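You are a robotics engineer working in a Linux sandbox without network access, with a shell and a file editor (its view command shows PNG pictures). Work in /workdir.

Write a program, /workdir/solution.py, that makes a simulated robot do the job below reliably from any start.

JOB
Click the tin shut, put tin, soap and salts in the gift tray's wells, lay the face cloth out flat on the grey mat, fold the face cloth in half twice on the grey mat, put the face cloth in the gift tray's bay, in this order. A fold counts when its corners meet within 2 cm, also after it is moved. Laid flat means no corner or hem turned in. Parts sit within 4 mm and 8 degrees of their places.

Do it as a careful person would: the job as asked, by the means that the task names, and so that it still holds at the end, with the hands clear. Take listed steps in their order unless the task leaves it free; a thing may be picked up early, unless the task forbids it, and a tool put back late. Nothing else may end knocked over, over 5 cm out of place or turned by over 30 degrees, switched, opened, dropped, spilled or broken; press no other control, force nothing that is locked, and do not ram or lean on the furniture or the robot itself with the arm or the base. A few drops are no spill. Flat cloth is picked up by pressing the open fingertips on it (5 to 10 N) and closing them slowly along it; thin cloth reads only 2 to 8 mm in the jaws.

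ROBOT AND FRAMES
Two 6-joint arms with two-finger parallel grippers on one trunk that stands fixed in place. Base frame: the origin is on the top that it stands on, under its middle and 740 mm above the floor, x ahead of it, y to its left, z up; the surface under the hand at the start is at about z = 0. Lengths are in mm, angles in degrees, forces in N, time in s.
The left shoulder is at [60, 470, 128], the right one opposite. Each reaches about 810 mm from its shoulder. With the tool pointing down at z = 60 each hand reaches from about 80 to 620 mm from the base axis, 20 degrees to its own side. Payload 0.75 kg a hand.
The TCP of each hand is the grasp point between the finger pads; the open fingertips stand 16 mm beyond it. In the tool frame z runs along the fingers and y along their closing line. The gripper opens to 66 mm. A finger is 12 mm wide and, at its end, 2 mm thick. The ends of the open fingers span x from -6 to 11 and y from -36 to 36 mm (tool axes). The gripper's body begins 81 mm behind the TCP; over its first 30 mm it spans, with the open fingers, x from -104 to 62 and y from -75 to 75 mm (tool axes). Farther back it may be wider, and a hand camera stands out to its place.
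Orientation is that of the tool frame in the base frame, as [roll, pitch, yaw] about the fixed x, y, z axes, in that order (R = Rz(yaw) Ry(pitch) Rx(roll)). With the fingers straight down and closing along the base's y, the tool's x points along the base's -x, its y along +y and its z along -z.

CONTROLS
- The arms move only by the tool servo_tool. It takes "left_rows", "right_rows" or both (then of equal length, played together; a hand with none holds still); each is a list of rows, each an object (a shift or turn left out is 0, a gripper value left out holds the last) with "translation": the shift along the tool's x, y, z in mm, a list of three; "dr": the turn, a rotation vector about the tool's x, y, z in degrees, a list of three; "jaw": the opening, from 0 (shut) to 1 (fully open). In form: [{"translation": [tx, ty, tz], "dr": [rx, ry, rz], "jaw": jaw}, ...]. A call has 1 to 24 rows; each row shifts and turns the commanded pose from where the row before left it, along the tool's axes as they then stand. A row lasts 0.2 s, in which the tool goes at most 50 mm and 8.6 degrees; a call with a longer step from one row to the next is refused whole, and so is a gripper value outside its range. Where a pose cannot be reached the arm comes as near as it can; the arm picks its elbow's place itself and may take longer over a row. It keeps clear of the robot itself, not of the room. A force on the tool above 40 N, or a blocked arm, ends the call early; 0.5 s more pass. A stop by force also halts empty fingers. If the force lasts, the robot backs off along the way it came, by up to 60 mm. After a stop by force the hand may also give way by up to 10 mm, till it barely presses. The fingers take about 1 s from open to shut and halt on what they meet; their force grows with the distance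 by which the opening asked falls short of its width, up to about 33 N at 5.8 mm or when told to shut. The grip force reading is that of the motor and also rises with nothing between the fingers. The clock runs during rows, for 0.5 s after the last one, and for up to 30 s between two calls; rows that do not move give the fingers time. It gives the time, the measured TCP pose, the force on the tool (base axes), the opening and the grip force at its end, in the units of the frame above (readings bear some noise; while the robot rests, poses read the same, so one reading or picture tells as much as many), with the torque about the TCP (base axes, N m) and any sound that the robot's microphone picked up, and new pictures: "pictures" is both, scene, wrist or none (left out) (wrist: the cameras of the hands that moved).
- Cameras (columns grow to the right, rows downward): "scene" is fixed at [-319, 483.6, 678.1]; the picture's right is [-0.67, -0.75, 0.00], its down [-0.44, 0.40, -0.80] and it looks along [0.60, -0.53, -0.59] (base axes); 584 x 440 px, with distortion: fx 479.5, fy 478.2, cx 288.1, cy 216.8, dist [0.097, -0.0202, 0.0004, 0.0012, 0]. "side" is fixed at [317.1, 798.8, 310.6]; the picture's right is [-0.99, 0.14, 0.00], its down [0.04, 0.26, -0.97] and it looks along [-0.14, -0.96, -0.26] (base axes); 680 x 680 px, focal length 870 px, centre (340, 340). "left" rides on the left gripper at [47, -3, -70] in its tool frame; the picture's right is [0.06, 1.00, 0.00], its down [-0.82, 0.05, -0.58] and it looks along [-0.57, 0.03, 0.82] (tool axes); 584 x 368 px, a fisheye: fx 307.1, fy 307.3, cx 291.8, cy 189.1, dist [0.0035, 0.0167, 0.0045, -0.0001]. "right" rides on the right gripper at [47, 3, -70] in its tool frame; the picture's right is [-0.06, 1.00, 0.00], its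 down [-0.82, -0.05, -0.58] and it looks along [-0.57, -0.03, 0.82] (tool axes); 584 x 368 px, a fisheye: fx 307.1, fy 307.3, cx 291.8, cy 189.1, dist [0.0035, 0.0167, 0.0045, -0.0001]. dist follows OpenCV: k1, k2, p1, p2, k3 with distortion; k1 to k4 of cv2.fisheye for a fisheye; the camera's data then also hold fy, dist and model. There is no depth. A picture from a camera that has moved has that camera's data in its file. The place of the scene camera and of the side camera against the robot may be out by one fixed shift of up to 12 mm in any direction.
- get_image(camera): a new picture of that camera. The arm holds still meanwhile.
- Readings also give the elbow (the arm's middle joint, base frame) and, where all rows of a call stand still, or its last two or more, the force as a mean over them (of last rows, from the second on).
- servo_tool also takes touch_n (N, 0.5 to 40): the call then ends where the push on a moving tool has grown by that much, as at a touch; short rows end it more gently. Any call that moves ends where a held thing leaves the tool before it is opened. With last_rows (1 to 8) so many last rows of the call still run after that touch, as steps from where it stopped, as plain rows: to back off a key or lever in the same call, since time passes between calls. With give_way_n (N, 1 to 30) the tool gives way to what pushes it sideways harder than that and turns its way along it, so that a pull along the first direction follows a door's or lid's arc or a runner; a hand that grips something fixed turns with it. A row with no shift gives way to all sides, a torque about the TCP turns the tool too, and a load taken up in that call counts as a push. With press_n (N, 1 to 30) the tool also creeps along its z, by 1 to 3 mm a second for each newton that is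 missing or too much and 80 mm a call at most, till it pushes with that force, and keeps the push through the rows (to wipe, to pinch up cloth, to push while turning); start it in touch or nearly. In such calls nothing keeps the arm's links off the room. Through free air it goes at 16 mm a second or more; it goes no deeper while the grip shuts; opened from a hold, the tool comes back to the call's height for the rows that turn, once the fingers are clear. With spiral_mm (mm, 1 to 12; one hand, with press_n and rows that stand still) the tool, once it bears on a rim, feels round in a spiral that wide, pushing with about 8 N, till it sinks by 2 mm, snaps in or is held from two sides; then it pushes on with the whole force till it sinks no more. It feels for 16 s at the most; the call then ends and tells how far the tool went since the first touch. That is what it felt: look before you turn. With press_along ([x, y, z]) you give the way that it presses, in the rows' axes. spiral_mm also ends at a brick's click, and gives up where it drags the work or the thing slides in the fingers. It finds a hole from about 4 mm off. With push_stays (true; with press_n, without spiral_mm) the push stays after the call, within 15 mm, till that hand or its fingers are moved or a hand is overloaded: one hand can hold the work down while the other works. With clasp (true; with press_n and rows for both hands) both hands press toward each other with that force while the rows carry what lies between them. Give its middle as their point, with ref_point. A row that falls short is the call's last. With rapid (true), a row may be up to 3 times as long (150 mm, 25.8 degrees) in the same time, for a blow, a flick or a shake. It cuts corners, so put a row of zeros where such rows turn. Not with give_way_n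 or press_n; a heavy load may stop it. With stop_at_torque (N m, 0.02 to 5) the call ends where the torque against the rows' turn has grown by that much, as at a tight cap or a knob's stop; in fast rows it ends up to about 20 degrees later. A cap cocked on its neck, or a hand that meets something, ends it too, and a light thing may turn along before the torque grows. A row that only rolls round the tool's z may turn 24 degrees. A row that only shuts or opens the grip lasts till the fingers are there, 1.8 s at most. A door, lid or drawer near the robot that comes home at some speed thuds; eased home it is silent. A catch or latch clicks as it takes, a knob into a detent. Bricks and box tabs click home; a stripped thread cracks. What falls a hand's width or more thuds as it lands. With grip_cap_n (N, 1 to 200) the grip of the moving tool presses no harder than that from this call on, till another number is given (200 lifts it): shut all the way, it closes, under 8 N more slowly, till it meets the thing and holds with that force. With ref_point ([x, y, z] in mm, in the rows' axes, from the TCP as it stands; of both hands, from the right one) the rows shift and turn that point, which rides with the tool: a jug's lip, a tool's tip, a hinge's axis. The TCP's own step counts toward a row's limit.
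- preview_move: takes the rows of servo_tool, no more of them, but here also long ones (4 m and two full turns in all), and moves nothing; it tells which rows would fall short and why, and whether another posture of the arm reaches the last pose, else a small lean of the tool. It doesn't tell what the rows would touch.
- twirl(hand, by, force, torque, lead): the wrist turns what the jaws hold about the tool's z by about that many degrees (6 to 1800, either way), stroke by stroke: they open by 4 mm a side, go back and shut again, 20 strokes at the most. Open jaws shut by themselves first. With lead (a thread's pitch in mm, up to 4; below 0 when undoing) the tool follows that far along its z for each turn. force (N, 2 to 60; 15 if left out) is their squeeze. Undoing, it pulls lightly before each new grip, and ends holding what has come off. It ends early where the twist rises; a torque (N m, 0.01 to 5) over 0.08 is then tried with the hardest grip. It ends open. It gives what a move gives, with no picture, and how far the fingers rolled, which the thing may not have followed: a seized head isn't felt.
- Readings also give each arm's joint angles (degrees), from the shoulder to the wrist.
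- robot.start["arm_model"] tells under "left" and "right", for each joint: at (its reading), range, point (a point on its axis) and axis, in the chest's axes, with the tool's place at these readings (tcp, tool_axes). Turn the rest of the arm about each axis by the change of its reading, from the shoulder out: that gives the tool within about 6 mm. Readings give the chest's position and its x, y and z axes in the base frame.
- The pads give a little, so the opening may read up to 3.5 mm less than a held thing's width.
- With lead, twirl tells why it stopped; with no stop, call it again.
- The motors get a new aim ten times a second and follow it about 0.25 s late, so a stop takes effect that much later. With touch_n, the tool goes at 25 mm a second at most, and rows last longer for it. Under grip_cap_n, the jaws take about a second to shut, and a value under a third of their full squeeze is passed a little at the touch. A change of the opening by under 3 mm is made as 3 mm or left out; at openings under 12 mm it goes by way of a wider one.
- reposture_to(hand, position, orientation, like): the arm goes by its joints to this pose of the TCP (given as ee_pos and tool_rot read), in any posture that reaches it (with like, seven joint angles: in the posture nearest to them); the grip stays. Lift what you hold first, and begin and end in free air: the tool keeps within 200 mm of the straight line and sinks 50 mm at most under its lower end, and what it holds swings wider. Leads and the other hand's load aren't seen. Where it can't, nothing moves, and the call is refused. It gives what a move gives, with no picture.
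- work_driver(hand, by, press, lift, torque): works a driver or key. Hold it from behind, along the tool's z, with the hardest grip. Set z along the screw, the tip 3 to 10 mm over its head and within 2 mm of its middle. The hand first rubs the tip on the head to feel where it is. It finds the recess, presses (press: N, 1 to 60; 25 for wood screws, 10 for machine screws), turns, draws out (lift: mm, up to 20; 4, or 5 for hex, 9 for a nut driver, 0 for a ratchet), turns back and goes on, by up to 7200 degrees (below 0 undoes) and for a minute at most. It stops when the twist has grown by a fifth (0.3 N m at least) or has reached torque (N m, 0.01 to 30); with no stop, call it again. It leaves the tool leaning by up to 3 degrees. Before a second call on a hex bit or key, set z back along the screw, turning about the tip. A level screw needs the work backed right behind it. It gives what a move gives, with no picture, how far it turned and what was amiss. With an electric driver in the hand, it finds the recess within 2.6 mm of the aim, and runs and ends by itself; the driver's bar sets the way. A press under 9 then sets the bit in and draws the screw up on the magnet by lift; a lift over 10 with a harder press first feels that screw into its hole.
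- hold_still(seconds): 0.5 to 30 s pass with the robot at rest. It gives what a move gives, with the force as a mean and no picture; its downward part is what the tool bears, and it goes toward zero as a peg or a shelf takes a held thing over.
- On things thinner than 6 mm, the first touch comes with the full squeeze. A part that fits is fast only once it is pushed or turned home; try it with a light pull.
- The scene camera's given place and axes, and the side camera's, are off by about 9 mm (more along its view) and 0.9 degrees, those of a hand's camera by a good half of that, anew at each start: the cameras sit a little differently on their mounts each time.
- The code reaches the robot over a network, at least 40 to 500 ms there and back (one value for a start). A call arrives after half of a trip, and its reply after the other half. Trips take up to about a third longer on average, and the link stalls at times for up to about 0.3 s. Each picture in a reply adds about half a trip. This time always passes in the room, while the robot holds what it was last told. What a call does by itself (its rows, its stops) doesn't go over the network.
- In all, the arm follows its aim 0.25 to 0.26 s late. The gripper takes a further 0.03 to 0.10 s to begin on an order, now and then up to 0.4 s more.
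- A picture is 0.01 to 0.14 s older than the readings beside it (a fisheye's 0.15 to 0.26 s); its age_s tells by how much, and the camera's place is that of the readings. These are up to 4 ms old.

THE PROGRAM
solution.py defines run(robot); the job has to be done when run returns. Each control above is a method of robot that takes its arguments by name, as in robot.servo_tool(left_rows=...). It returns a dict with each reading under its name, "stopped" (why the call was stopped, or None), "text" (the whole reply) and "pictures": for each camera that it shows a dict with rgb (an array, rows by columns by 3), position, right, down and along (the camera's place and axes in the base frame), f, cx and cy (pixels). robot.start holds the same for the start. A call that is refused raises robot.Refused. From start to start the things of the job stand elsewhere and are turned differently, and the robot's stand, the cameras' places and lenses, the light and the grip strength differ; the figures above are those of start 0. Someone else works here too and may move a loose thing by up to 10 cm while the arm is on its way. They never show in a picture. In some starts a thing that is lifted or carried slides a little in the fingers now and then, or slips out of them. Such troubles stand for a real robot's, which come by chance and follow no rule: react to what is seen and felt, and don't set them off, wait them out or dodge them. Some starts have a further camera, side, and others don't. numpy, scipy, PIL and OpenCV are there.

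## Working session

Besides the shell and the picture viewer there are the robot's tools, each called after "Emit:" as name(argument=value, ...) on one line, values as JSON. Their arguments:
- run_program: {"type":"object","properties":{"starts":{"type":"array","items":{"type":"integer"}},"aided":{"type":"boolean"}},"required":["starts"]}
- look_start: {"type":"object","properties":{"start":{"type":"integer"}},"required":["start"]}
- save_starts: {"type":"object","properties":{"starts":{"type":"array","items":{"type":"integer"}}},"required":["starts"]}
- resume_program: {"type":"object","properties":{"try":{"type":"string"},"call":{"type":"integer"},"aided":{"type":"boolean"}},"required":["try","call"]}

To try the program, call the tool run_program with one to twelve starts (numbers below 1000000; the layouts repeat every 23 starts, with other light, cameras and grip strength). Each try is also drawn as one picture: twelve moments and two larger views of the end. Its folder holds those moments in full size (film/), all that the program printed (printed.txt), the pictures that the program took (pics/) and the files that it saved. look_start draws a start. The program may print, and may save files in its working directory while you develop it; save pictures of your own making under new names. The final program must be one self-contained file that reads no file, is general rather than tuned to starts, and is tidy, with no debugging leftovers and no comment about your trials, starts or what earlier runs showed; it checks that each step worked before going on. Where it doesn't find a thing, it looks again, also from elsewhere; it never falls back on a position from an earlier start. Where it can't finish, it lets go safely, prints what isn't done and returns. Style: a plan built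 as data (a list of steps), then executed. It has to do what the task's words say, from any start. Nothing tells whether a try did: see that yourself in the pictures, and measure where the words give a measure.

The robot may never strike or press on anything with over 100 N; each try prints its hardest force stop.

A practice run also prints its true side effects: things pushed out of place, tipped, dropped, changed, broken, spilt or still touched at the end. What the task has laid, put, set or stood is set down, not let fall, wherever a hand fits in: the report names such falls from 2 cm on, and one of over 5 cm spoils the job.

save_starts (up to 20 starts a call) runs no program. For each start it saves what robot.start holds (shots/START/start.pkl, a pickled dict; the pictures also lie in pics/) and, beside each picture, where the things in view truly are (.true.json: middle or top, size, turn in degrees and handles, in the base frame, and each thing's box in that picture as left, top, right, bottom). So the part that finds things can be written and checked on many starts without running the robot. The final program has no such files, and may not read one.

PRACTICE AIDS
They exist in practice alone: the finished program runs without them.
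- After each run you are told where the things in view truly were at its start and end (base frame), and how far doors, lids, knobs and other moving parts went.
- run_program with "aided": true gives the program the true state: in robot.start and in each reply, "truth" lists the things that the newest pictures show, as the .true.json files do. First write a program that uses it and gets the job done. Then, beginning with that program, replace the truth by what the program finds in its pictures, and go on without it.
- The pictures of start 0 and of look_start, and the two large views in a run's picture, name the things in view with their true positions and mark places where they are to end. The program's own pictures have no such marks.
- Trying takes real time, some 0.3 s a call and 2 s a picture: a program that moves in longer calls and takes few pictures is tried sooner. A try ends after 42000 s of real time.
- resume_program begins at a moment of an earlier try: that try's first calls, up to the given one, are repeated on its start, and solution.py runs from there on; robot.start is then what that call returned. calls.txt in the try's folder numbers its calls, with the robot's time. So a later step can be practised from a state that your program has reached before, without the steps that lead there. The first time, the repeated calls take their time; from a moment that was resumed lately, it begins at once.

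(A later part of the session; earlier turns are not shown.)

Emit:
run_program(starts=[527,550,502,703,706,601,602,603,604,605,606,607], aided=true)

```text
start 527: the program ran to its end; ended at 570 s after 191 calls; force stops 0; side effects: none; picture: runs/094_start527/film.png
truly, at the start (base frame, mm): scrub tin middle [278.0, 207.0, 23.0], turned -171.0 degrees; soap bar middle [167.0, 285.0, 20.0], turned -179.0 degrees; bath salt tube middle [180.0, 190.0, 37.0], turned -171.0 degrees; tin lid middle [261.0, 302.0, 12.0], turned -171.0 degrees; face cloth middle [271.0, -425.0, 22.0], its own corners [[253.0, -497.0, 7.0], [325.0, -427.0, 3.0], [278.0, -285.0, 3.0], [186.0, -492.0, 5.0]], 33% lying open; grey mat top [135.0, -160.0, 0.0], turned 90.0 degrees; gift tray's bay top [221.0, 252.0, 6.0], turned -171.0 degrees; gift tray middle [227.0, 211.0, 12.0], turned -171.0 degrees; cotton bud pot middle [625.0, -430.0, 48.0], turned -75.0 degrees
truly, at the end (base frame, mm): scrub tin middle [309.0, 117.0, 29.0], turned -176.0 degrees; soap bar middle [236.0, 106.0, 28.0], turned -172.0 degrees; bath salt tube middle [168.0, 95.0, 37.0], turned -175.0 degrees; tin lid middle [309.0, 117.0, 44.0], turned -171.0 degrees; face cloth middle [225.0, 247.0, 21.0], its own corners [[150.0, 296.0, 31.0], [144.0, 298.0, 16.0], [160.0, 314.0, 15.0], [159.0, 302.0, 10.0]], 26% lying open; grey mat top [135.0, -160.0, 0.0], turned 90.0 degrees; gift tray's bay top [221.0, 252.0, 6.0], turned -171.0 degrees; gift tray middle [227.0, 211.0, 12.0], turned -171.0 degrees; cotton bud pot middle [625.0, -430.0, 48.0], turned -75.0 degrees; jar candle middle [615.0, -550.0, 45.0], turned -100.0 degrees
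wall 801 s |

start 550: the program ran to its end; ended at 528 s after 195 calls; force stops 0; side effects: none; picture: runs/094_start550/film.png
truly, at the start (base frame, mm): scrub tin middle [278.0, 207.0, 23.0], turned -171.0 degrees; soap bar middle [167.0, 285.0, 20.0], turned -179.0 degrees; bath salt tube middle [180.0, 190.0, 37.0], turned -171.0 degrees; tin lid middle [262.0, 302.0, 12.0], turned -171.0 degrees; face cloth middle [271.0, -425.0, 22.0], its own corners [[253.0, -497.0, 7.0], [325.0, -427.0, 3.0], [278.0, -285.0, 3.0], [185.0, -492.0, 5.0]], 33% lying open; grey mat top [135.0, -160.0, 0.0], turned 90.0 degrees; gift tray's bay top [221.0, 252.0, 6.0], turned -171.0 degrees; gift tray middle [227.0, 211.0, 12.0], turned -171.0 degrees; cotton bud pot middle [625.0, -430.0, 48.0], turned -75.0 degrees
truly, at the end (base frame, mm): scrub tin middle [309.0, 117.0, 29.0], turned -174.0 degrees; soap bar middle [235.0, 105.0, 28.0], turned -171.0 degrees; bath salt tube middle [167.0, 95.0, 37.0], turned -172.0 degrees; tin lid middle [309.0, 117.0, 44.0], turned -172.0 degrees; face cloth middle [222.0, 247.0, 20.0], its own corners [[156.0, 300.0, 35.0], [154.0, 315.0, 19.0], [163.0, 314.0, 14.0], [159.0, 307.0, 9.0]], 25% lying open; grey mat top [135.0, -160.0, 0.0], turned 90.0 degrees; gift tray's bay top [221.0, 251.0, 6.0], turned -171.0 degrees; gift tray middle [227.0, 211.0, 12.0], turned -171.0 degrees; cotton bud pot middle [625.0, -430.0, 48.0], turned -75.0 degrees; jar candle middle [615.0, -550.0, 45.0], turned -100.0 degrees
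wall 771 s |

start 502: the program ran to its end; ended at 475 s after 181 calls; force stops 0; side effects: none; picture: runs/094_start502/film.png
truly, at the start (base frame, mm): scrub tin middle [145.0, 180.0, 23.0], turned 111.0 degrees; soap bar middle [197.0, 306.0, 20.0], turned 103.0 degrees; bath salt tube middle [107.0, 272.0, 37.0], turned 111.0 degrees; tin lid middle [235.0, 217.0, 12.0], turned 111.0 degrees; face cloth middle [306.0, -510.0, 22.0], its own corners [[280.0, -579.0, 7.0], [360.0, -519.0, 3.0], [319.0, -368.0, 3.0], [214.0, -569.0, 4.0]], 33% lying open; grey mat top [135.0, -160.0, 0.0], turned 90.0 degrees; gift tray's bay top [176.0, 246.0, 6.0], turned 111.0 degrees; gift tray middle [138.0, 231.0, 12.0], turned 111.0 degrees; cotton bud pot middle [625.0, -430.0, 48.0], turned -75.0 degrees; body gel board middle [495.0, -225.0, -201.0], turned -90.0 degrees
truly, at the end (base frame, mm): scrub tin middle [65.0, 128.0, 29.0], turned 106.0 degrees; soap bar middle [36.0, 199.0, 28.0], turned 112.0 degrees; bath salt tube middle [11.0, 264.0, 37.0], turned 111.0 degrees; tin lid middle [65.0, 128.0, 44.0], turned 111.0 degrees; face cloth middle [174.0, 237.0, 19.0], its own corners [[102.0, 287.0, 32.0], [89.0, 285.0, 15.0], [95.0, 291.0, 13.0], [103.0, 282.0, 9.0]], 25% lying open; grey mat top [135.0, -160.0, 0.0], turned 90.0 degrees; gift tray's bay top [176.0, 246.0, 6.0], turned 111.0 degrees; gift tray middle [138.0, 231.0, 12.0], turned 111.0 degrees; cotton bud pot middle [625.0, -430.0, 48.0], turned -75.0 degrees; jar candle middle [615.0, -550.0, 45.0], turned -100.0 degrees
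wall 719 s |

start 703: the program ran to its end; ended at 477 s after 179 calls; force stops 0; side effects: none; picture: runs/094_start703/film.png
truly, at the start (base frame, mm): scrub tin middle [195.0, 181.0, 23.0], turned 40.0 degrees; soap bar middle [330.0, 170.0, 20.0], turned 32.0 degrees; bath salt tube middle [271.0, 246.0, 37.0], turned 40.0 degrees; tin lid middle [258.0, 107.0, 12.0], turned 40.0 degrees; face cloth middle [306.0, -482.0, 23.0], its own corners [[293.0, -555.0, 7.0], [358.0, -481.0, 3.0], [296.0, -343.0, 3.0], [228.0, -554.0, 4.0]], 32% lying open; grey mat top [185.0, -210.0, 0.0], turned 90.0 degrees; gift tray's bay top [267.0, 171.0, 6.0], turned 40.0 degrees; gift tray middle [241.0, 203.0, 12.0], turned 40.0 degrees
truly, at the end (base frame, mm): scrub tin middle [122.0, 242.0, 29.0], turned 37.0 degrees; soap bar middle [180.0, 288.0, 28.0], turned 40.0 degrees; bath salt tube middle [232.0, 334.0, 37.0], turned 39.0 degrees; tin lid middle [122.0, 242.0, 44.0], turned 39.0 degrees; face cloth middle [275.0, 161.0, 19.0], its own corners [[195.0, 192.0, 29.0], [179.0, 186.0, 25.0], [181.0, 186.0, 18.0], [190.0, 178.0, 10.0]], 26% lying open; grey mat top [185.0, -210.0, 0.0], turned 90.0 degrees; gift tray's bay top [267.0, 171.0, 6.0], turned 40.0 degrees; gift tray middle [241.0, 203.0, 12.0], turned 40.0 degrees; cotton bud pot middle [675.0, -480.0, 48.0], turned -75.0 degrees
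wall 717 s |

start 706: the program ran to its end; ended at 541 s after 214 calls; force stops 0; side effects: none; picture: runs/094_start706/film.png
truly, at the start (base frame, mm): scrub tin middle [281.0, 268.0, 23.0], turned -102.0 degrees; soap bar middle [169.0, 190.0, 20.0], turned -110.0 degrees; bath salt tube middle [263.0, 169.0, 37.0], turned -102.0 degrees; tin lid middle [185.0, 285.0, 12.0], turned -102.0 degrees; face cloth middle [328.0, -442.0, 23.0], its own corners [[316.0, -513.0, 3.0], [379.0, -440.0, 3.0], [316.0, -302.0, 3.0], [243.0, -512.0, 4.0]], 32% lying open; grey mat top [185.0, -110.0, 0.0], turned 90.0 degrees; gift tray's bay top [219.0, 229.0, 6.0], turned -102.0 degrees; gift tray middle [259.0, 221.0, 12.0], turned -102.0 degrees; cotton bud pot middle [675.0, -380.0, 48.0], turned -75.0 degrees
truly, at the end (base frame, mm): scrub tin middle [376.0, 266.0, 29.0], turned -105.0 degrees; soap bar middle [361.0, 193.0, 28.0], turned -101.0 degrees; bath salt tube middle [347.0, 125.0, 37.0], turned -100.0 degrees; tin lid middle [376.0, 266.0, 44.0], turned -103.0 degrees; face cloth middle [218.0, 222.0, 23.0], its own corners [[184.0, 304.0, 42.0], [184.0, 313.0, 31.0], [186.0, 309.0, 19.0], [186.0, 296.0, 10.0]], 24% lying open; grey mat top [185.0, -110.0, 0.0], turned 90.0 degrees; gift tray's bay top [219.0, 229.0, 6.0], turned -102.0 degrees; gift tray middle [259.0, 221.0, 12.0], turned -102.0 degrees
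wall 790 s |

start 601: the program ran to its end; ended at 424 s after 164 calls; force stops 0; side effects: none; picture: runs/094_start601/film.png
truly, at the start (base frame, mm): scrub tin middle [267.0, 243.0, 23.0], turned -96.0 degrees; soap bar middle [163.0, 155.0, 20.0], turned -104.0 degrees; bath salt tube middle [259.0, 143.0, 37.0], turned -96.0 degrees; tin lid middle [170.0, 251.0, 12.0], turned -96.0 degrees; face cloth middle [283.0, -552.0, 21.0], its own corners [[271.0, -627.0, 5.0], [336.0, -551.0, 3.0], [285.0, -411.0, 3.0], [194.0, -623.0, 4.0]], 34% lying open; grey mat top [185.0, -210.0, 0.0], turned 90.0 degrees; gift tray's bay top [209.0, 198.0, 6.0], turned -96.0 degrees; gift tray middle [250.0, 194.0, 12.0], turned -96.0 degrees
truly, at the end (base frame, mm): scrub tin middle [361.0, 251.0, 29.0], turned -99.0 degrees; soap bar middle [354.0, 175.0, 28.0], turned -95.0 degrees; bath salt tube middle [347.0, 108.0, 37.0], turned -96.0 degrees; tin lid middle [361.0, 251.0, 44.0], turned -96.0 degrees; face cloth middle [209.0, 192.0, 22.0], its own corners [[166.0, 265.0, 34.0], [156.0, 267.0, 16.0], [171.0, 277.0, 13.0], [169.0, 266.0, 10.0]], 25% lying open; grey mat top [185.0, -210.0, 0.0], turned 90.0 degrees; gift tray's bay top [209.0, 198.0, 6.0], turned -96.0 degrees; gift tray middle [250.0, 194.0, 12.0], turned -96.0 degrees
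wall 677 s |

start 602: the program ran to its end; ended at 494 s after 175 calls; force stops 0; side effects: none; picture: runs/094_start602/film.png
truly, at the start (base frame, mm): scrub tin middle [204.0, 263.0, 23.0], turned -86.0 degrees; soap bar middle [117.0, 158.0, 20.0], turned -94.0 degrees; bath salt tube middle [213.0, 163.0, 37.0], turned -86.0 degrees; tin lid middle [108.0, 254.0, 12.0], turned -86.0 degrees; face cloth middle [310.0, -505.0, 20.0], its own corners [[286.0, -575.0, 4.0], [364.0, -515.0, 3.0], [335.0, -363.0, 3.0], [205.0, -560.0, 4.0]], 35% lying open; grey mat top [185.0, -210.0, 0.0], turned 90.0 degrees; gift tray's bay top [155.0, 209.0, 6.0], turned -86.0 degrees; gift tray middle [196.0, 212.0, 12.0], turned -86.0 degrees; cotton bud pot middle [675.0, -480.0, 48.0], turned -75.0 degrees; jar candle middle [665.0, -600.0, 45.0], turned -100.0 degrees
truly, at the end (base frame, mm): scrub tin middle [298.0, 287.0, 29.0], turned -91.0 degrees; soap bar middle [302.0, 214.0, 28.0], turned -86.0 degrees; bath salt tube middle [307.0, 144.0, 37.0], turned -86.0 degrees; tin lid middle [298.0, 287.0, 44.0], turned -86.0 degrees; face cloth middle [159.0, 205.0, 20.0], its own corners [[94.0, 263.0, 31.0], [93.0, 275.0, 23.0], [96.0, 266.0, 11.0], [91.0, 259.0, 11.0]], 26% lying open; grey mat top [185.0, -210.0, 0.0], turned 90.0 degrees; gift tray's bay top [155.0, 209.0, 6.0], turned -86.0 degrees; gift tray middle [196.0, 212.0, 12.0], turned -86.0 degrees; cotton bud pot middle [675.0, -480.0, 48.0], turned -75.0 degrees
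wall 717 s |

start 603: the program ran to its end; ended at 486 s after 188 calls; force stops 0; side effects: none; picture: runs/094_start603/film.png
truly, at the start (base frame, mm): scrub tin middle [288.0, 172.0, 23.0], turned 105.0 degrees; soap bar middle [354.0, 290.0, 20.0], turned 97.0 degrees; bath salt tube middle [261.0, 268.0, 37.0], turned 105.0 degrees; tin lid middle [381.0, 198.0, 12.0], turned 105.0 degrees; face cloth middle [271.0, -333.0, 21.0], its own corners [[260.0, -407.0, 5.0], [327.0, -338.0, 3.0], [285.0, -192.0, 3.0], [179.0, -399.0, 5.0]], 35% lying open; grey mat top [185.0, -60.0, 0.0], turned 90.0 degrees; gift tray's bay top [327.0, 233.0, 6.0], turned 105.0 degrees; gift tray middle [287.0, 223.0, 12.0], turned 105.0 degrees; cotton bud pot middle [675.0, -330.0, 48.0], turned -75.0 degrees
truly, at the end (base frame, mm): scrub tin middle [202.0, 132.0, 29.0], turned 100.0 degrees; soap bar middle [184.0, 203.0, 28.0], turned 105.0 degrees; bath salt tube middle [165.0, 271.0, 37.0], turned 100.0 degrees; tin lid middle [202.0, 132.0, 44.0], turned 104.0 degrees; face cloth middle [333.0, 224.0, 21.0], its own corners [[261.0, 275.0, 31.0], [253.0, 278.0, 20.0], [260.0, 284.0, 14.0], [250.0, 264.0, 14.0]], 26% lying open; grey mat top [185.0, -60.0, 0.0], turned 90.0 degrees; gift tray's bay top [327.0, 234.0, 6.0], turned 105.0 degrees; gift tray middle [287.0, 223.0, 12.0], turned 105.0 degrees; jar candle middle [665.0, -450.0, 45.0], turned -100.0 degrees; cotton bud pot middle [675.0, -330.0, 48.0], turned -75.0 degrees
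wall 742 s |

start 604: the program ran to its end; ended at 592 s after 199 calls; force stops 0; side effects: none; picture: runs/094_start604/film.png
truly, at the start (base frame, mm): scrub tin middle [285.0, 184.0, 23.0], turned -172.0 degrees; soap bar middle [176.0, 264.0, 20.0], turned 180.0 degrees; bath salt tube middle [186.0, 169.0, 37.0], turned -172.0 degrees; tin lid middle [270.0, 280.0, 12.0], turned -172.0 degrees; face cloth middle [277.0, -406.0, 22.0], its own corners [[249.0, -476.0, 6.0], [329.0, -418.0, 3.0], [301.0, -267.0, 3.0], [179.0, -457.0, 4.0]], 33% lying open; grey mat top [185.0, -110.0, 0.0], turned 90.0 degrees; gift tray's bay top [229.0, 230.0, 6.0], turned -172.0 degrees; gift tray middle [234.0, 189.0, 12.0], turned -172.0 degrees
truly, at the end (base frame, mm): scrub tin middle [315.0, 93.0, 29.0], turned -175.0 degrees; soap bar middle [242.0, 83.0, 28.0], turned -172.0 degrees; bath salt tube middle [172.0, 75.0, 37.0], turned -173.0 degrees; tin lid middle [315.0, 93.0, 44.0], turned -172.0 degrees; face cloth middle [232.0, 227.0, 22.0], its own corners [[167.0, 289.0, 28.0], [166.0, 298.0, 12.0], [174.0, 293.0, 10.0], [180.0, 285.0, 8.0]], 25% lying open; grey mat top [185.0, -110.0, 0.0], turned 90.0 degrees; gift tray's bay top [229.0, 230.0, 6.0], turned -172.0 degrees; gift tray middle [234.0, 189.0, 12.0], turned -172.0 degrees; cotton bud pot middle [675.0, -380.0, 48.0], turned -75.0 degrees; jar candle middle [665.0, -500.0, 45.0], turned -100.0 degrees
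wall 821 s |

start 605: the program ran to its end; ended at 469 s after 176 calls; force stops 0; side effects: none; picture: runs/094_start605/film.png
truly, at the start (base frame, mm): scrub tin middle [304.0, 177.0, 23.0], turned -175.0 degrees; soap bar middle [198.0, 263.0, 20.0], turned 177.0 degrees; bath salt tube middle [204.0, 167.0, 37.0], turned -175.0 degrees; tin lid middle [294.0, 274.0, 12.0], turned -175.0 degrees; face cloth middle [316.0, -575.0, 21.0], its own corners [[284.0, -648.0, 5.0], [366.0, -592.0, 3.0], [358.0, -439.0, 3.0], [210.0, -613.0, 5.0]], 34% lying open; grey mat top [185.0, -210.0, 0.0], turned 90.0 degrees; gift tray's bay top [250.0, 226.0, 6.0], turned -175.0 degrees; gift tray middle [253.0, 185.0, 12.0], turned -175.0 degrees
truly, at the end (base frame, mm): scrub tin middle [330.0, 85.0, 29.0], turned -177.0 degrees; soap bar middle [254.0, 79.0, 28.0], turned -175.0 degrees; bath salt tube middle [186.0, 73.0, 37.0], turned -176.0 degrees; tin lid middle [330.0, 85.0, 44.0], turned -175.0 degrees; face cloth middle [250.0, 220.0, 23.0], its own corners [[193.0, 281.0, 45.0], [186.0, 293.0, 30.0], [186.0, 286.0, 19.0], [188.0, 274.0, 11.0]], 24% lying open; grey mat top [185.0, -210.0, 0.0], turned 90.0 degrees; gift tray's bay top [250.0, 226.0, 6.0], turned -175.0 degrees; gift tray middle [253.0, 185.0, 12.0], turned -175.0 degrees; cotton bud pot middle [675.0, -480.0, 48.0], turned -75.0 degrees
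wall 721 s |

start 606: the program ran to its end; ended at 565 s after 211 calls; force stops 0; side effects: none; picture: runs/094_start606/film.png
truly, at the start (base frame, mm): scrub tin middle [213.0, 35.0, 23.0], turned 41.0 degrees; soap bar middle [349.0, 29.0, 20.0], turned 33.0 degrees; bath salt tube middle [287.0, 103.0, 37.0], turned 41.0 degrees; tin lid middle [279.0, -36.0, 12.0], turned 41.0 degrees; face cloth middle [294.0, -450.0, 21.0], its own corners [[263.0, -521.0, 5.0], [346.0, -465.0, 3.0], [330.0, -313.0, 3.0], [199.0, -499.0, 6.0]], 34% lying open; grey mat top [185.0, -160.0, 0.0], turned 90.0 degrees; gift tray's bay top [286.0, 28.0, 6.0], turned 41.0 degrees
truly, at the end (base frame, mm): scrub tin middle [138.0, 111.0, 29.0], turned 35.0 degrees; soap bar middle [198.0, 158.0, 28.0], turned 39.0 degrees; bath salt tube middle [250.0, 202.0, 37.0], turned 43.0 degrees; tin lid middle [138.0, 111.0, 44.0], turned 36.0 degrees; face cloth middle [290.0, 28.0, 21.0], its own corners [[302.0, 114.0, 28.0], [312.0, 121.0, 19.0], [312.0, 116.0, 14.0], [304.0, 114.0, 10.0]], 26% lying open; grey mat top [185.0, -160.0, 0.0], turned 90.0 degrees; gift tray's bay top [283.0, 39.0, 6.0], turned 39.0 degrees; gift tray middle [257.0, 71.0, 12.0], turned 39.0 degrees
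wall 808 s |

start 607: the program ran to its end; ended at 445 s after 182 calls; force stops 0; side effects: none; picture: runs/094_start607/film.png
truly, at the start (base frame, mm): scrub tin middle [299.0, 244.0, 23.0], turned -136.0 degrees; soap bar middle [163.0, 243.0, 20.0], turned -144.0 degrees; bath salt tube middle [229.0, 173.0, 37.0], turned -136.0 degrees; tin lid middle [230.0, 312.0, 12.0], turned -136.0 degrees; face cloth middle [305.0, -537.0, 21.0], its own corners [[285.0, -610.0, 7.0], [361.0, -547.0, 3.0], [327.0, -397.0, 3.0], [213.0, -598.0, 4.0]], 34% lying open; grey mat top [185.0, -210.0, 0.0], turned 90.0 degrees; gift tray's bay top [226.0, 247.0, 6.0], turned -136.0 degrees; gift tray middle [255.0, 218.0, 12.0], turned -136.0 degrees
truly, at the end (base frame, mm): scrub tin middle [377.0, 189.0, 29.0], turned -141.0 degrees; soap bar middle [324.0, 137.0, 28.0], turned -136.0 degrees; bath salt tube middle [275.0, 89.0, 37.0], turned -135.0 degrees; tin lid middle [377.0, 189.0, 44.0], turned -136.0 degrees; face cloth middle [234.0, 243.0, 22.0], its own corners [[150.0, 250.0, 42.0], [139.0, 257.0, 27.0], [147.0, 264.0, 24.0], [149.0, 252.0, 11.0]], 25% lying open; grey mat top [185.0, -210.0, 0.0], turned 90.0 degrees; gift tray's bay top [226.0, 247.0, 6.0], turned -136.0 degrees; gift tray middle [255.0, 218.0, 12.0], turned -136.0 degrees
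wall 704 s |
```

```bash
cd /workdir && T=stroked,bay python3 dev/t48.py 94; for d in runs/094_*; do echo $d; grep -E '^!  (wiped|lines|stroked|square|bay)|could|not done' $d/trace.txt | sed 's/wiped .*</wiped </' | cut -c1-130; done
```

```text
start variant         | fold1 R(s,x) L(s,x) | max c0-c1 | c2-c3 | mov-lie  z0 || bay max ...
502                 | 10  12   4  -8 || 12:  -6  10 |  4   6 | -6   0 z23 || 10:  -6   8 |  4   7 | -5  -2 z24 || 14:  -3  13 | 11  -4 |  1  -4 z32
527                 | 13  14   9 -10 || 20:  -6  14 | 10   9 |-12  -2 z28 || 18:  -3   8 |  9   9 | -9  -6 z27 || 23:  -3   6 | 11   2 | -9 -14 z31
550                 |  7   8   1  -7 || 16: -15   5 |  2   6 | -6   2 z23 || 15: -15   2 |  2   6 | -6   0 z25 || 16: -16  -1 |  6   5 | -2  -7 z35
601                 | 12  12   6 -10 || 20:  -7  14 |  8  10 |-12  -2 z28 || 19:  -3  10 |  8   9 |-10  -4 z27 || 18:  -2  10 | 11   1 | -6  -8 z34
602                 |  6   4   1  -8 || 15: -15  -1 |  3   7 |  3   5 z21 || 15: -15  -2 |  2   7 |  2   4 z21 || 16: -12  -1 |  6   6 |  6   0 z31
603                 | 12   4  11 -15 || 17:  -9   4 | 11  13 | -5   2 z25 || 17:  -9   2 | 11  13 | -5   0 z26 || 22:  -5   7 | 16  15 |  2   3 z31
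604                 | 12   7   5 -13 || 15: -15   4 |  5  10 | -1   2 z27 || 14: -14   1 |  4  11 |  0   1 z25 || 19:  -9   0 |  9  -4 |  7 -10 z28
605                 |  9   8   4 -11 || 16: -15   4 |  6   9 | -2   4 z24 || 15: -14   4 |  5   9 | -2   4 z24 || 19: -13   5 | 12  -1 |  6   3 z45
606                 |  9   6   5  -9 || 15: -13   3 |  6   8 |  2   6 z21 || 15: -13   1 |  6   8 |  2   6 z21 || 13: -13  -2 |  7   4 |  1  -2 z28
607                 |  8   8   4  -8 || 15: -13   9 |  4   5 | -6  -1 z24 || 15: -13   8 |  4   5 | -6  -2 z23 || 14: -13   3 | 10   7 | -0  -5 z42
703                 | 12  13   8 -12 || 20: -12  10 |  9  12 |  0  10 z23 || 17: -12   6 |  8  11 |  0   8 z21 || 17:  -5  16 | 12  -2 |  4   6 z29
706                 | 12   6   7 -13 || 13:  -9   2 |  7  10 | -5   4 z22 || 13:  -8   2 |  6  10 | -5   2 z24 || 17:  -9   1 | 13  -3 |  5  -3 z42
runs/094_start502
!  wiped <4:12 al[-6  0  5  1] ac[ 5 -5  3 -3] z[23 15 10  4] top40>
!  square [141. 140. 143. 139.] 3.7
!  lines 0.039
!  stroked <4:11 al[-6  1  5  1] ac[ 4 -5  4 -3] z[23 15 10  4] top40> [151. -84.]
!  stroked <4:10 al[-6  0  4  0] ac[ 3 -5  4 -3] z[24 15 10  4] top39> [151. -84.]
!  square [141. 140. 145. 139.] 3.8
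!  bay <4:14 al[-1  2  5 -6] ac[ 5 -8  0  4] z[32 15 13  9] top43> [-7.  5.]
!  square [144. 132. 131. 138.] 5.7
runs/094_start527
!  wiped <4:20 al[-9 -3 11  1] ac[ 6 -8  6 -3] z[28 13 11  7] top38>
!  square [140. 141. 146. 138.] 10.1
!  lines 0.038
!  stroked <4:19 al[-7 -3 10  1] ac[ 4 -8  6 -2] z[27 13 11  7] top38> [151. -75.]
!  stroked <4:18 al[-6 -3  9  0] ac[ 1 -7  7 -2] z[27 13 11  7] top36> [149. -75.]
!  square [139. 141. 146. 138.] 9.9
!  bay <4:23 al[-6 -3 10 -1] ac[ -4 -10   8   6] z[31 16 15 10] top46> [-2.  5.]
!  square [137. 134. 139. 139.] 7.8
runs/094_start550
!  wiped <4:16 al[-10   5   4   2] ac[ 3 -2  2 -4] z[23 19 11  6] top40>
!  square [139. 137. 148. 140.] 3.2
!  lines 0.032
!  stroked <4:15 al[-10   5   3   2] ac[ 2 -1  3 -3] z[24 19 11  6] top40> [150. -85.]
!  stroked <4:15 al[-10   5   4   2] ac[ 1 -1  3 -3] z[25 19 11  6] top40> [149. -83.]
!  square [139. 138. 146. 141.] 3.0
!  bay <4:16 al[-9  7  4 -2] ac[-4 -3  6  1] z[35 19 14  9] top44> [-0.  5.]
!  square [132. 130. 146. 138.] 4.0
runs/094_start601
!  wiped <4:20 al[-10  -3  10   2] ac[ 6 -8  6 -4] z[28 13 11  8] top37>
!  square [139. 141. 147. 140.] 9.7
!  lines 0.038
!  stroked <4:20 al[-9 -3 10  2] ac[ 5 -8  7 -3] z[28 13 11  8] top37> [144. -63.]
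!  stroked <4:19 al[-7 -4  9  1] ac[ 3 -7  7 -2] z[27 13 11  8] top36> [143. -63.]
!  square [139. 141. 148. 139.] 9.0
!  bay <4:18 al[-4 -2  9 -2] ac[ 1 -9  5  4] z[34 16 13 10] top43> [6. 1.]
!  square [137. 131. 133. 140.] 4.6
runs/094_start602
!  wiped <4:15 al[-6  9  0 -3] ac[ 2  3  1 -6] z[21 17  9  4] top42>
!  square [137. 137. 152. 142.] 2.8
!  lines 0.037
!  stroked <4:15 al[-6  9  0 -2] ac[ 1  3  1 -6] z[21 17  9  4] top43> [156. -83.]
!  stroked <4:15 al[-6  9  0 -2] ac[ 1  3  1 -6] z[21 17  9  4] top42> [156. -83.]
!  square [137. 137. 152. 141.] 2.8
!  bay <4:16 al[-3  9  0 -6] ac[ 0  1  3 -3] z[31 23 11 11] top42> [3. 6.]
!  square [139. 136. 147. 142.] 3.5
runs/094_start603
!  wiped <4:17 al[-7  2  8 -3] ac[ 3 -1  6 -7] z[25 16 10  7] top41>
!  square [139. 137. 146. 138.] 4.7
!  lines 0.037
!  stroked <4:17 al[-7  2  8 -3] ac[ 3 -1  6 -7] z[24 16 10  7] top41> [156. -75.]
!  stroked <4:17 al[-7  2  8 -3] ac[ 1 -1  6 -7] z[26 16 10  7] top40> [153. -71.]
!  square [139. 137. 145. 139.] 4.8
!  bay <4:22 al[-2  3  7 -9] ac[ 5 -2  6 -9] z[31 20 14 14] top51> [-10.  -5.]
!  square [139. 136. 139. 137.] 4.9
runs/094_start604
!  wiped <4:15 al[-8  7  3 -2] ac[ 3 -1  4 -6] z[27 15  9  4] top42>
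!  square [137. 136. 149. 139.] 2.7
!  lines 0.043
!  stroked <4:15 al[-8  7  3 -1] ac[ 2  0  4 -6] z[26 15  9  4] top42> [161. -81.]
!  stroked <4:14 al[-7  7  2 -2] ac[ 1  0  5 -6] z[25 15  9  5] top42> [161. -81.]
!  square [137. 137. 149. 139.] 2.9
!  bay <4:19 al[-1  8  1 -8] ac[-5 -5  3  7] z[28 12 10  8] top45> [-4.  4.]
!  square [131. 130. 144. 139.] 4.6
runs/094_start605
!  wiped <4:16 al[-9  6  4 -2] ac[ 4  0  3 -6] z[24 18 10  6] top43>
!  square [141. 137. 147. 138.] 3.4
!  lines 0.029
!  stroked <4:16 al[-9  6  4 -2] ac[ 4  0  3 -6] z[24 18 10  6] top43> [155. -87.]
!  stroked <4:15 al[-8  6  4 -1] ac[ 4  0  3 -6] z[24 18 10  6] top43> [155. -87.]
!  square [141. 137. 147. 138.] 4.0
!  bay <4:19 al[-3 10  3 -9] ac[ 4 -1 -2 -1] z[45 30 19 11] top46> [1. 4.]
!  square [128. 132. 140. 141.] 7.1
runs/094_start606
!  wiped <4:15 al[-5  8  2 -4] ac[ 5  2  1 -7] z[21 17  9  5] top43>
!  square [137. 136. 151. 137.] 2.9
!  lines 0.032
!  stroked <4:15 al[-5  8  2 -4] ac[ 4  2  1 -7] z[21 17  9  5] top43> [148. -81.]
!  stroked <4:15 al[-5  8  2 -4] ac[ 3  2  1 -7] z[21 17  9  5] top43> [148. -81.]
!  square [137. 136. 151. 137.] 2.8
!  bay <4:13 al[-6  7  3 -4] ac[-2  0  3 -1] z[28 19 14 10] top44> [-0. -6.]
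!  square [131. 146. 139. 122.] 4.4
runs/094_start607
!  wiped <4:15 al[-9  4  5  1] ac[ 4 -5  3 -2] z[24 16 10  6] top38>
!  square [139. 139. 145. 138.] 4.2
!  lines 0.051
!  stroked <4:15 al[-9  4  5  1] ac[ 3 -5  3 -2] z[24 16 10  6] top38> [145. -77.]
!  stroked <4:15 al[-9  4  5  1] ac[ 3 -5  3 -2] z[23 16 10  6] top38> [145. -77.]
!  square [140. 140. 142. 138.] 4.6
!  bay <4:14 al[-7  6  5 -5] ac[-1 -4  6 -1] z[42 27 24 11] top46> [-3.  7.]
!  square [130. 135. 141. 137.] 3.8
runs/094_start703
!  wiped <4:20 al[-6  6  4 -5] ac[ 10   0   1 -11] z[23 17 10  5] top53>
!  square [143. 136. 147. 137.] 4.9
!  lines 0.315
!  stroked <4:20 al[-7  6  4 -4] ac[ 10   0   0 -10] z[21 15  9  4] top46> [157. -76.]
!  square [143. 144. 148. 136.] 6.2
!  lines 0.045
!  stroked <4:19 al[-6  6  4 -4] ac[  9   1   1 -10] z[22 15  9  4] top46> [157. -76.]
!  stroked <4:17 al[-6  6  4 -4] ac[  7   1   1 -10] z[21 15  9  4] top45> [157. -75.]
!  square [142. 144. 148. 136.] 5.8
!  bay <4:17 al[ 0  5  4 -8] ac[11 -5 -4 -2] z[29 25 18 10] top51> [  1. -14.]
!  square [142. 133. 137. 136.] 4.5
runs/094_start706
!  wiped <4:13 al[-7  2  6 -1] ac[ 3  1  3 -7] z[22 15  9  4] top40>
!  square [140. 138. 145. 138.] 3.9
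!  lines 0.042
!  stroked <4:13 al[-7  2  6  0] ac[ 3  1  4 -7] z[23 15  9  4] top40> [150. -82.]
!  stroked <4:13 al[-6  2  6  0] ac[ 2  0  4 -6] z[24 15  9  4] top40> [149. -81.]
!  square [140. 137. 145. 137.] 2.9
!  bay <4:17 al[-2  7  4 -9] ac[-1 -2  0  3] z[42 31 19 10] top45> [7. 1.]
!  square [127. 132. 140. 140.] 6.6
```

```bash
cd /workdir; grep -n "BAY\|TRAY_SIZE\|^LAYER\|CLOTH_" src/a_base.py src/c_edges.py src/d_world.py src/e_cloth_view.py | head -20; cat dev/t104.py; cat dev/e33.py dev/x33.sh
```

```text
src/c_edges.py:221:TRAY_SIZE, TRAY_TOP, BAY_FLOOR = (220, 300), 24.0, 6.0
src/c_edges.py:222:BAY_CENTRE, BAY_SIZE = (0, -41), (208, 206)
src/c_edges.py:226:TRAY = Outline(np.vstack([box_edge(BAY_CENTRE, BAY_SIZE, 5), box_edge((0, 0), TRAY_SIZE, 8) * [1, 1, -1, -1],
src/d_world.py:61:        tops = np.where(outside_box(points, (0, 0), TRAY_SIZE) < 12, TRAY_TOP, 0.0)
src/d_world.py:130:            clear &= ~box_mask(camera, self.tray, TRAY_SIZE, TRAY_TOP, 15)
src/e_cloth_view.py:5:CLOTH_SIDE, CLOTH_HEIGHT, LAYER = 280.0, 3.0, 6.0
src/e_cloth_view.py:72:    def __init__(self, camera, z=CLOTH_HEIGHT, surely=False):
src/e_cloth_view.py:170:            ends = np.array([np.percentile(local, 2, 0) + CLOTH_SIDE / 2, np.percentile(local, 98, 0) - CLOTH_SIDE / 2])
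src/e_cloth_view.py:173:                score = np.exp(-(outside_box(local, centre, (CLOTH_SIDE, CLOTH_SIDE)) / 4) ** 2).sum()
src/e_cloth_view.py:175:                    best = (score, box_corners(centre, (CLOTH_SIDE, CLOTH_SIDE)) @ axes)
import sys,re,glob,numpy as np,itertools
exec(open('/workdir/dev/t48.py').read().split('import os')[0]); exec(open('/workdir/dev/ends.py').read())
vec=lambda Q:np.r_[(Q[:2].mean(0)-Q[2:].mean(0)),(Q[0]-Q[1]),(Q[2]-Q[3])]
def cor(v): m,A,B=v[...,:2],v[...,2:4],v[...,4:]; return np.stack([m+A/2,m-A/2,B/2,-B/2],-2)
def mx(v): Q=cor(v); return np.linalg.norm(Q[...,:,None,:]-Q[...,None,:,:],axis=-1).max((-1,-2))
def data(runs):
    M,B=[],[]
    for r in runs:
        if r in ENDS:
            for s,(m,C) in ENDS[r].items():
                C=np.array(C,float); o=C[:,:2].mean(0)-m; a=np.arctan2(o[1],o[0])-np.pi/4
                al=np.array([np.cos(a),np.sin(a)]); ac=np.array([al[1],-al[0]]); B.append(vec((C[:,:2]-C[:,:2].mean(0))@np.array([al,ac]).T))
            continue
        for d in sorted(glob.glob('/workdir/runs/%03d_*'%r)):
            T=[l[1:].strip() for l in open(d+'/trace.txt') if l.startswith('!')]
            for tag,X in(('wiped',M),('bay',B)):
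                l=[four(l) for l in T if l.startswith(tag)]
                if l and l[-1]: X.append(vec(l[-1][1][:,:2]))
    return np.array(M),np.array(B)
if __name__=='__main__':
    M,B=data(list(map(int,sys.argv[1:]))); print('p t A B'); print('mat',len(M),M.mean(0),M.std(0),(mx(M)<=20).mean()); print('bay',len(B),B.mean(0),B.std(0),(mx(B)<=20).mean())
    rng=np.random.default_rng(0); J=lambda X:(X[None]+rng.normal(0,1.3,(150,)+X.shape)).reshape(-1,6); m,b=J(M),J(B)
    def ev(p,t,s,u):
        d=np.r_[p,t,s,s+u,s,s-u]; return (mx(m+d)<=20).mean(),(mx(b+d)<=20).mean()
    print('now',np.round(np.array(ev(0,0,0,0))*100))
    res=sorted(((np.prod(ev(*k)),k) for k in itertools.product((-3,-1.5,0,1.5),(-1.5,0,1.5,3),(-2,-1,0,1),(-6,-4,-2,0))),reverse=True)
    for r,k in res[:10]: print('p t skew over',k,'%.3f'%r,np.round(np.array(ev(*k))*100))
    for k in [(0,0,0,-2),(0,0,0,-4),(0,1.5,0,0),(0,1.5,0,-2)]: print(k,np.round(np.array(ev(*k))*100))
def sweep(F,pts,lean=25,speed=60):
    arm,W=F.right,F.world; sq=F.view.sheet; c=sq.corners[2]; legs=unit(sq.corners[[1,3]]-c)
    pts=np.array(pts,float); P=c+pts[:,:2]@legs; way=unit(P[-1]-P[0])
    poses=[F.hands.reach(arm,stance(p,z,arm.facing(p,bearing(way)),way*lean)) for p,z in zip(P,pts[:,2])]
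    W.travel(arm,shifted(poses[0],up=40),jaw=0,rest=0)
    W.rig.lower(arm,poses[0],(8,0),rest=0)
    for p in poses[1:]: W.rig.go(arm,p,speed=speed,rest=0,pictures='wrist')
    F.hands.rise([arm]); F.find(sq.middle,3*LAYER,0.65); print('!  after',tell(F,across(sq.ahead)),(F.view.middle-sq.middle).round())
def run(robot):
    F=restore(robot,*SNAP,'9'); F.world.rig.robot.get_image(camera='scene'); print('! before',tell(F))
    sweep(F,**VAR)
ECHO=900
def say(F,tag): print('!  '+tag,tell(F,np.array([0,1.])))
def rub(F,a,b,z,lean=0,speed=30):
    arm,W=F.right,F.world; sq=F.view.sheet; c=sq.corners[2]; legs=unit(sq.corners[[1,3]]-c)
    P=c+np.array([a,b],float)@legs; way=unit(P[1]-P[0])
    poses=[F.hands.reach(arm,stance(p,z,arm.outward(p),way*lean)) for p in P]
    W.travel(arm,shifted(poses[0],up=40),jaw=0,rest=0); W.rig.lower(arm,poses[0],(10,0),rest=0); z0=arm.pose()[2]
    W.rig.go(arm,poses[1],speed=speed,rest=1); z1=arm.pose()[2]; F.hands.rise([arm]); say(F,'rub %d z%.0f %.0f'%(z,z0,z1))
    F.find(sq.middle,3*LAYER,0.65); print('!  moved',(F.view.middle-sq.middle).round())
def tidy(F,force=13,to=0):
    hands,arm,W=F.hands,F.left,F.world; sq=F.view.sheet; corner=sq.corners[2]
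    grip,inward=F.corner_grip(sq); W.park(F.right); W.travel(arm,shifted(grip,up=60),jaw=FULL_GAP,rest=2,pictures='wrist')
    seen=hands.close_view(arm,2.5*LAYER).corner_near(corner,unit(sq.corners[[1,3]]-corner)*70); grip=shifted(grip,seen-corner)
    hands.pinch({arm:grip},4,14,force,FULL_GAP); say(F,'took %.1f'%arm.gap)
    W.rig.go(arm,shifted(arm.goal,up=3),rest=0); W.rig.stay([arm],5,jaw=FULL_GAP); hands.rise([arm]); say(F,'let')
    F.find(sq.middle,3*LAYER,0.65)
def run(robot):
    F=restore(robot,*SNAP,'9'); F.world.rig.robot.get_image(camera='scene'); say(F,'before')
    try: play(F)
    except Trouble as e: print('! trouble',e)
SW=[(28,112,33),(80,68,34),(128,26,44)]
def skims(F,strokes,lean=0,speed=40):
    arm,W=F.right,F.world; sq=F.view.sheet; c=sq.corners[2]; legs=unit(sq.corners[[1,3]]-c); first=True
    for a,b in strokes:
        P=c+np.array([a[:2],b[:2]],float)@legs; way=unit(P[1]-P[0]); yaw=arm.outward(P[0])
        poses=[F.hands.reach(arm,stance(p,z,yaw,way*lean)) for p,z in zip(P,(a[2],b[2]))]
        if first: W.travel(arm,shifted(poses[0],up=40),jaw=0,rest=0); first=False
        W.rig.go(arm,shifted(poses[0],up=22),speed=120,rest=0); W.rig.lower(arm,poses[0],(8,0),rest=0); z0=arm.pose()[2]
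        W.rig.go(arm,poses[1],speed=speed,rest=1); z1=arm.pose()[2]; W.rig.go(arm,shifted(poses[1],up=22),speed=80,rest=2,pictures='wrist')
        print('!  z%.0f-%.0f'%(z0,z1),tell(F,np.array([0,1.])),trueC(F)[2,:2].round())
    F.hands.rise([arm]); F.find(sq.middle,3*LAYER,0.65)
cd /workdir; dev/build.sh dev/tell.py dev/passive.py dev/w.py dev/snap.py dev/e33.py tmp/var.py; sed -i 's/^ECHO=900/ECHO=1300/; s/print("!  \(stack\|hang\|laid\|free\)/print("   \1/' solution.py
```

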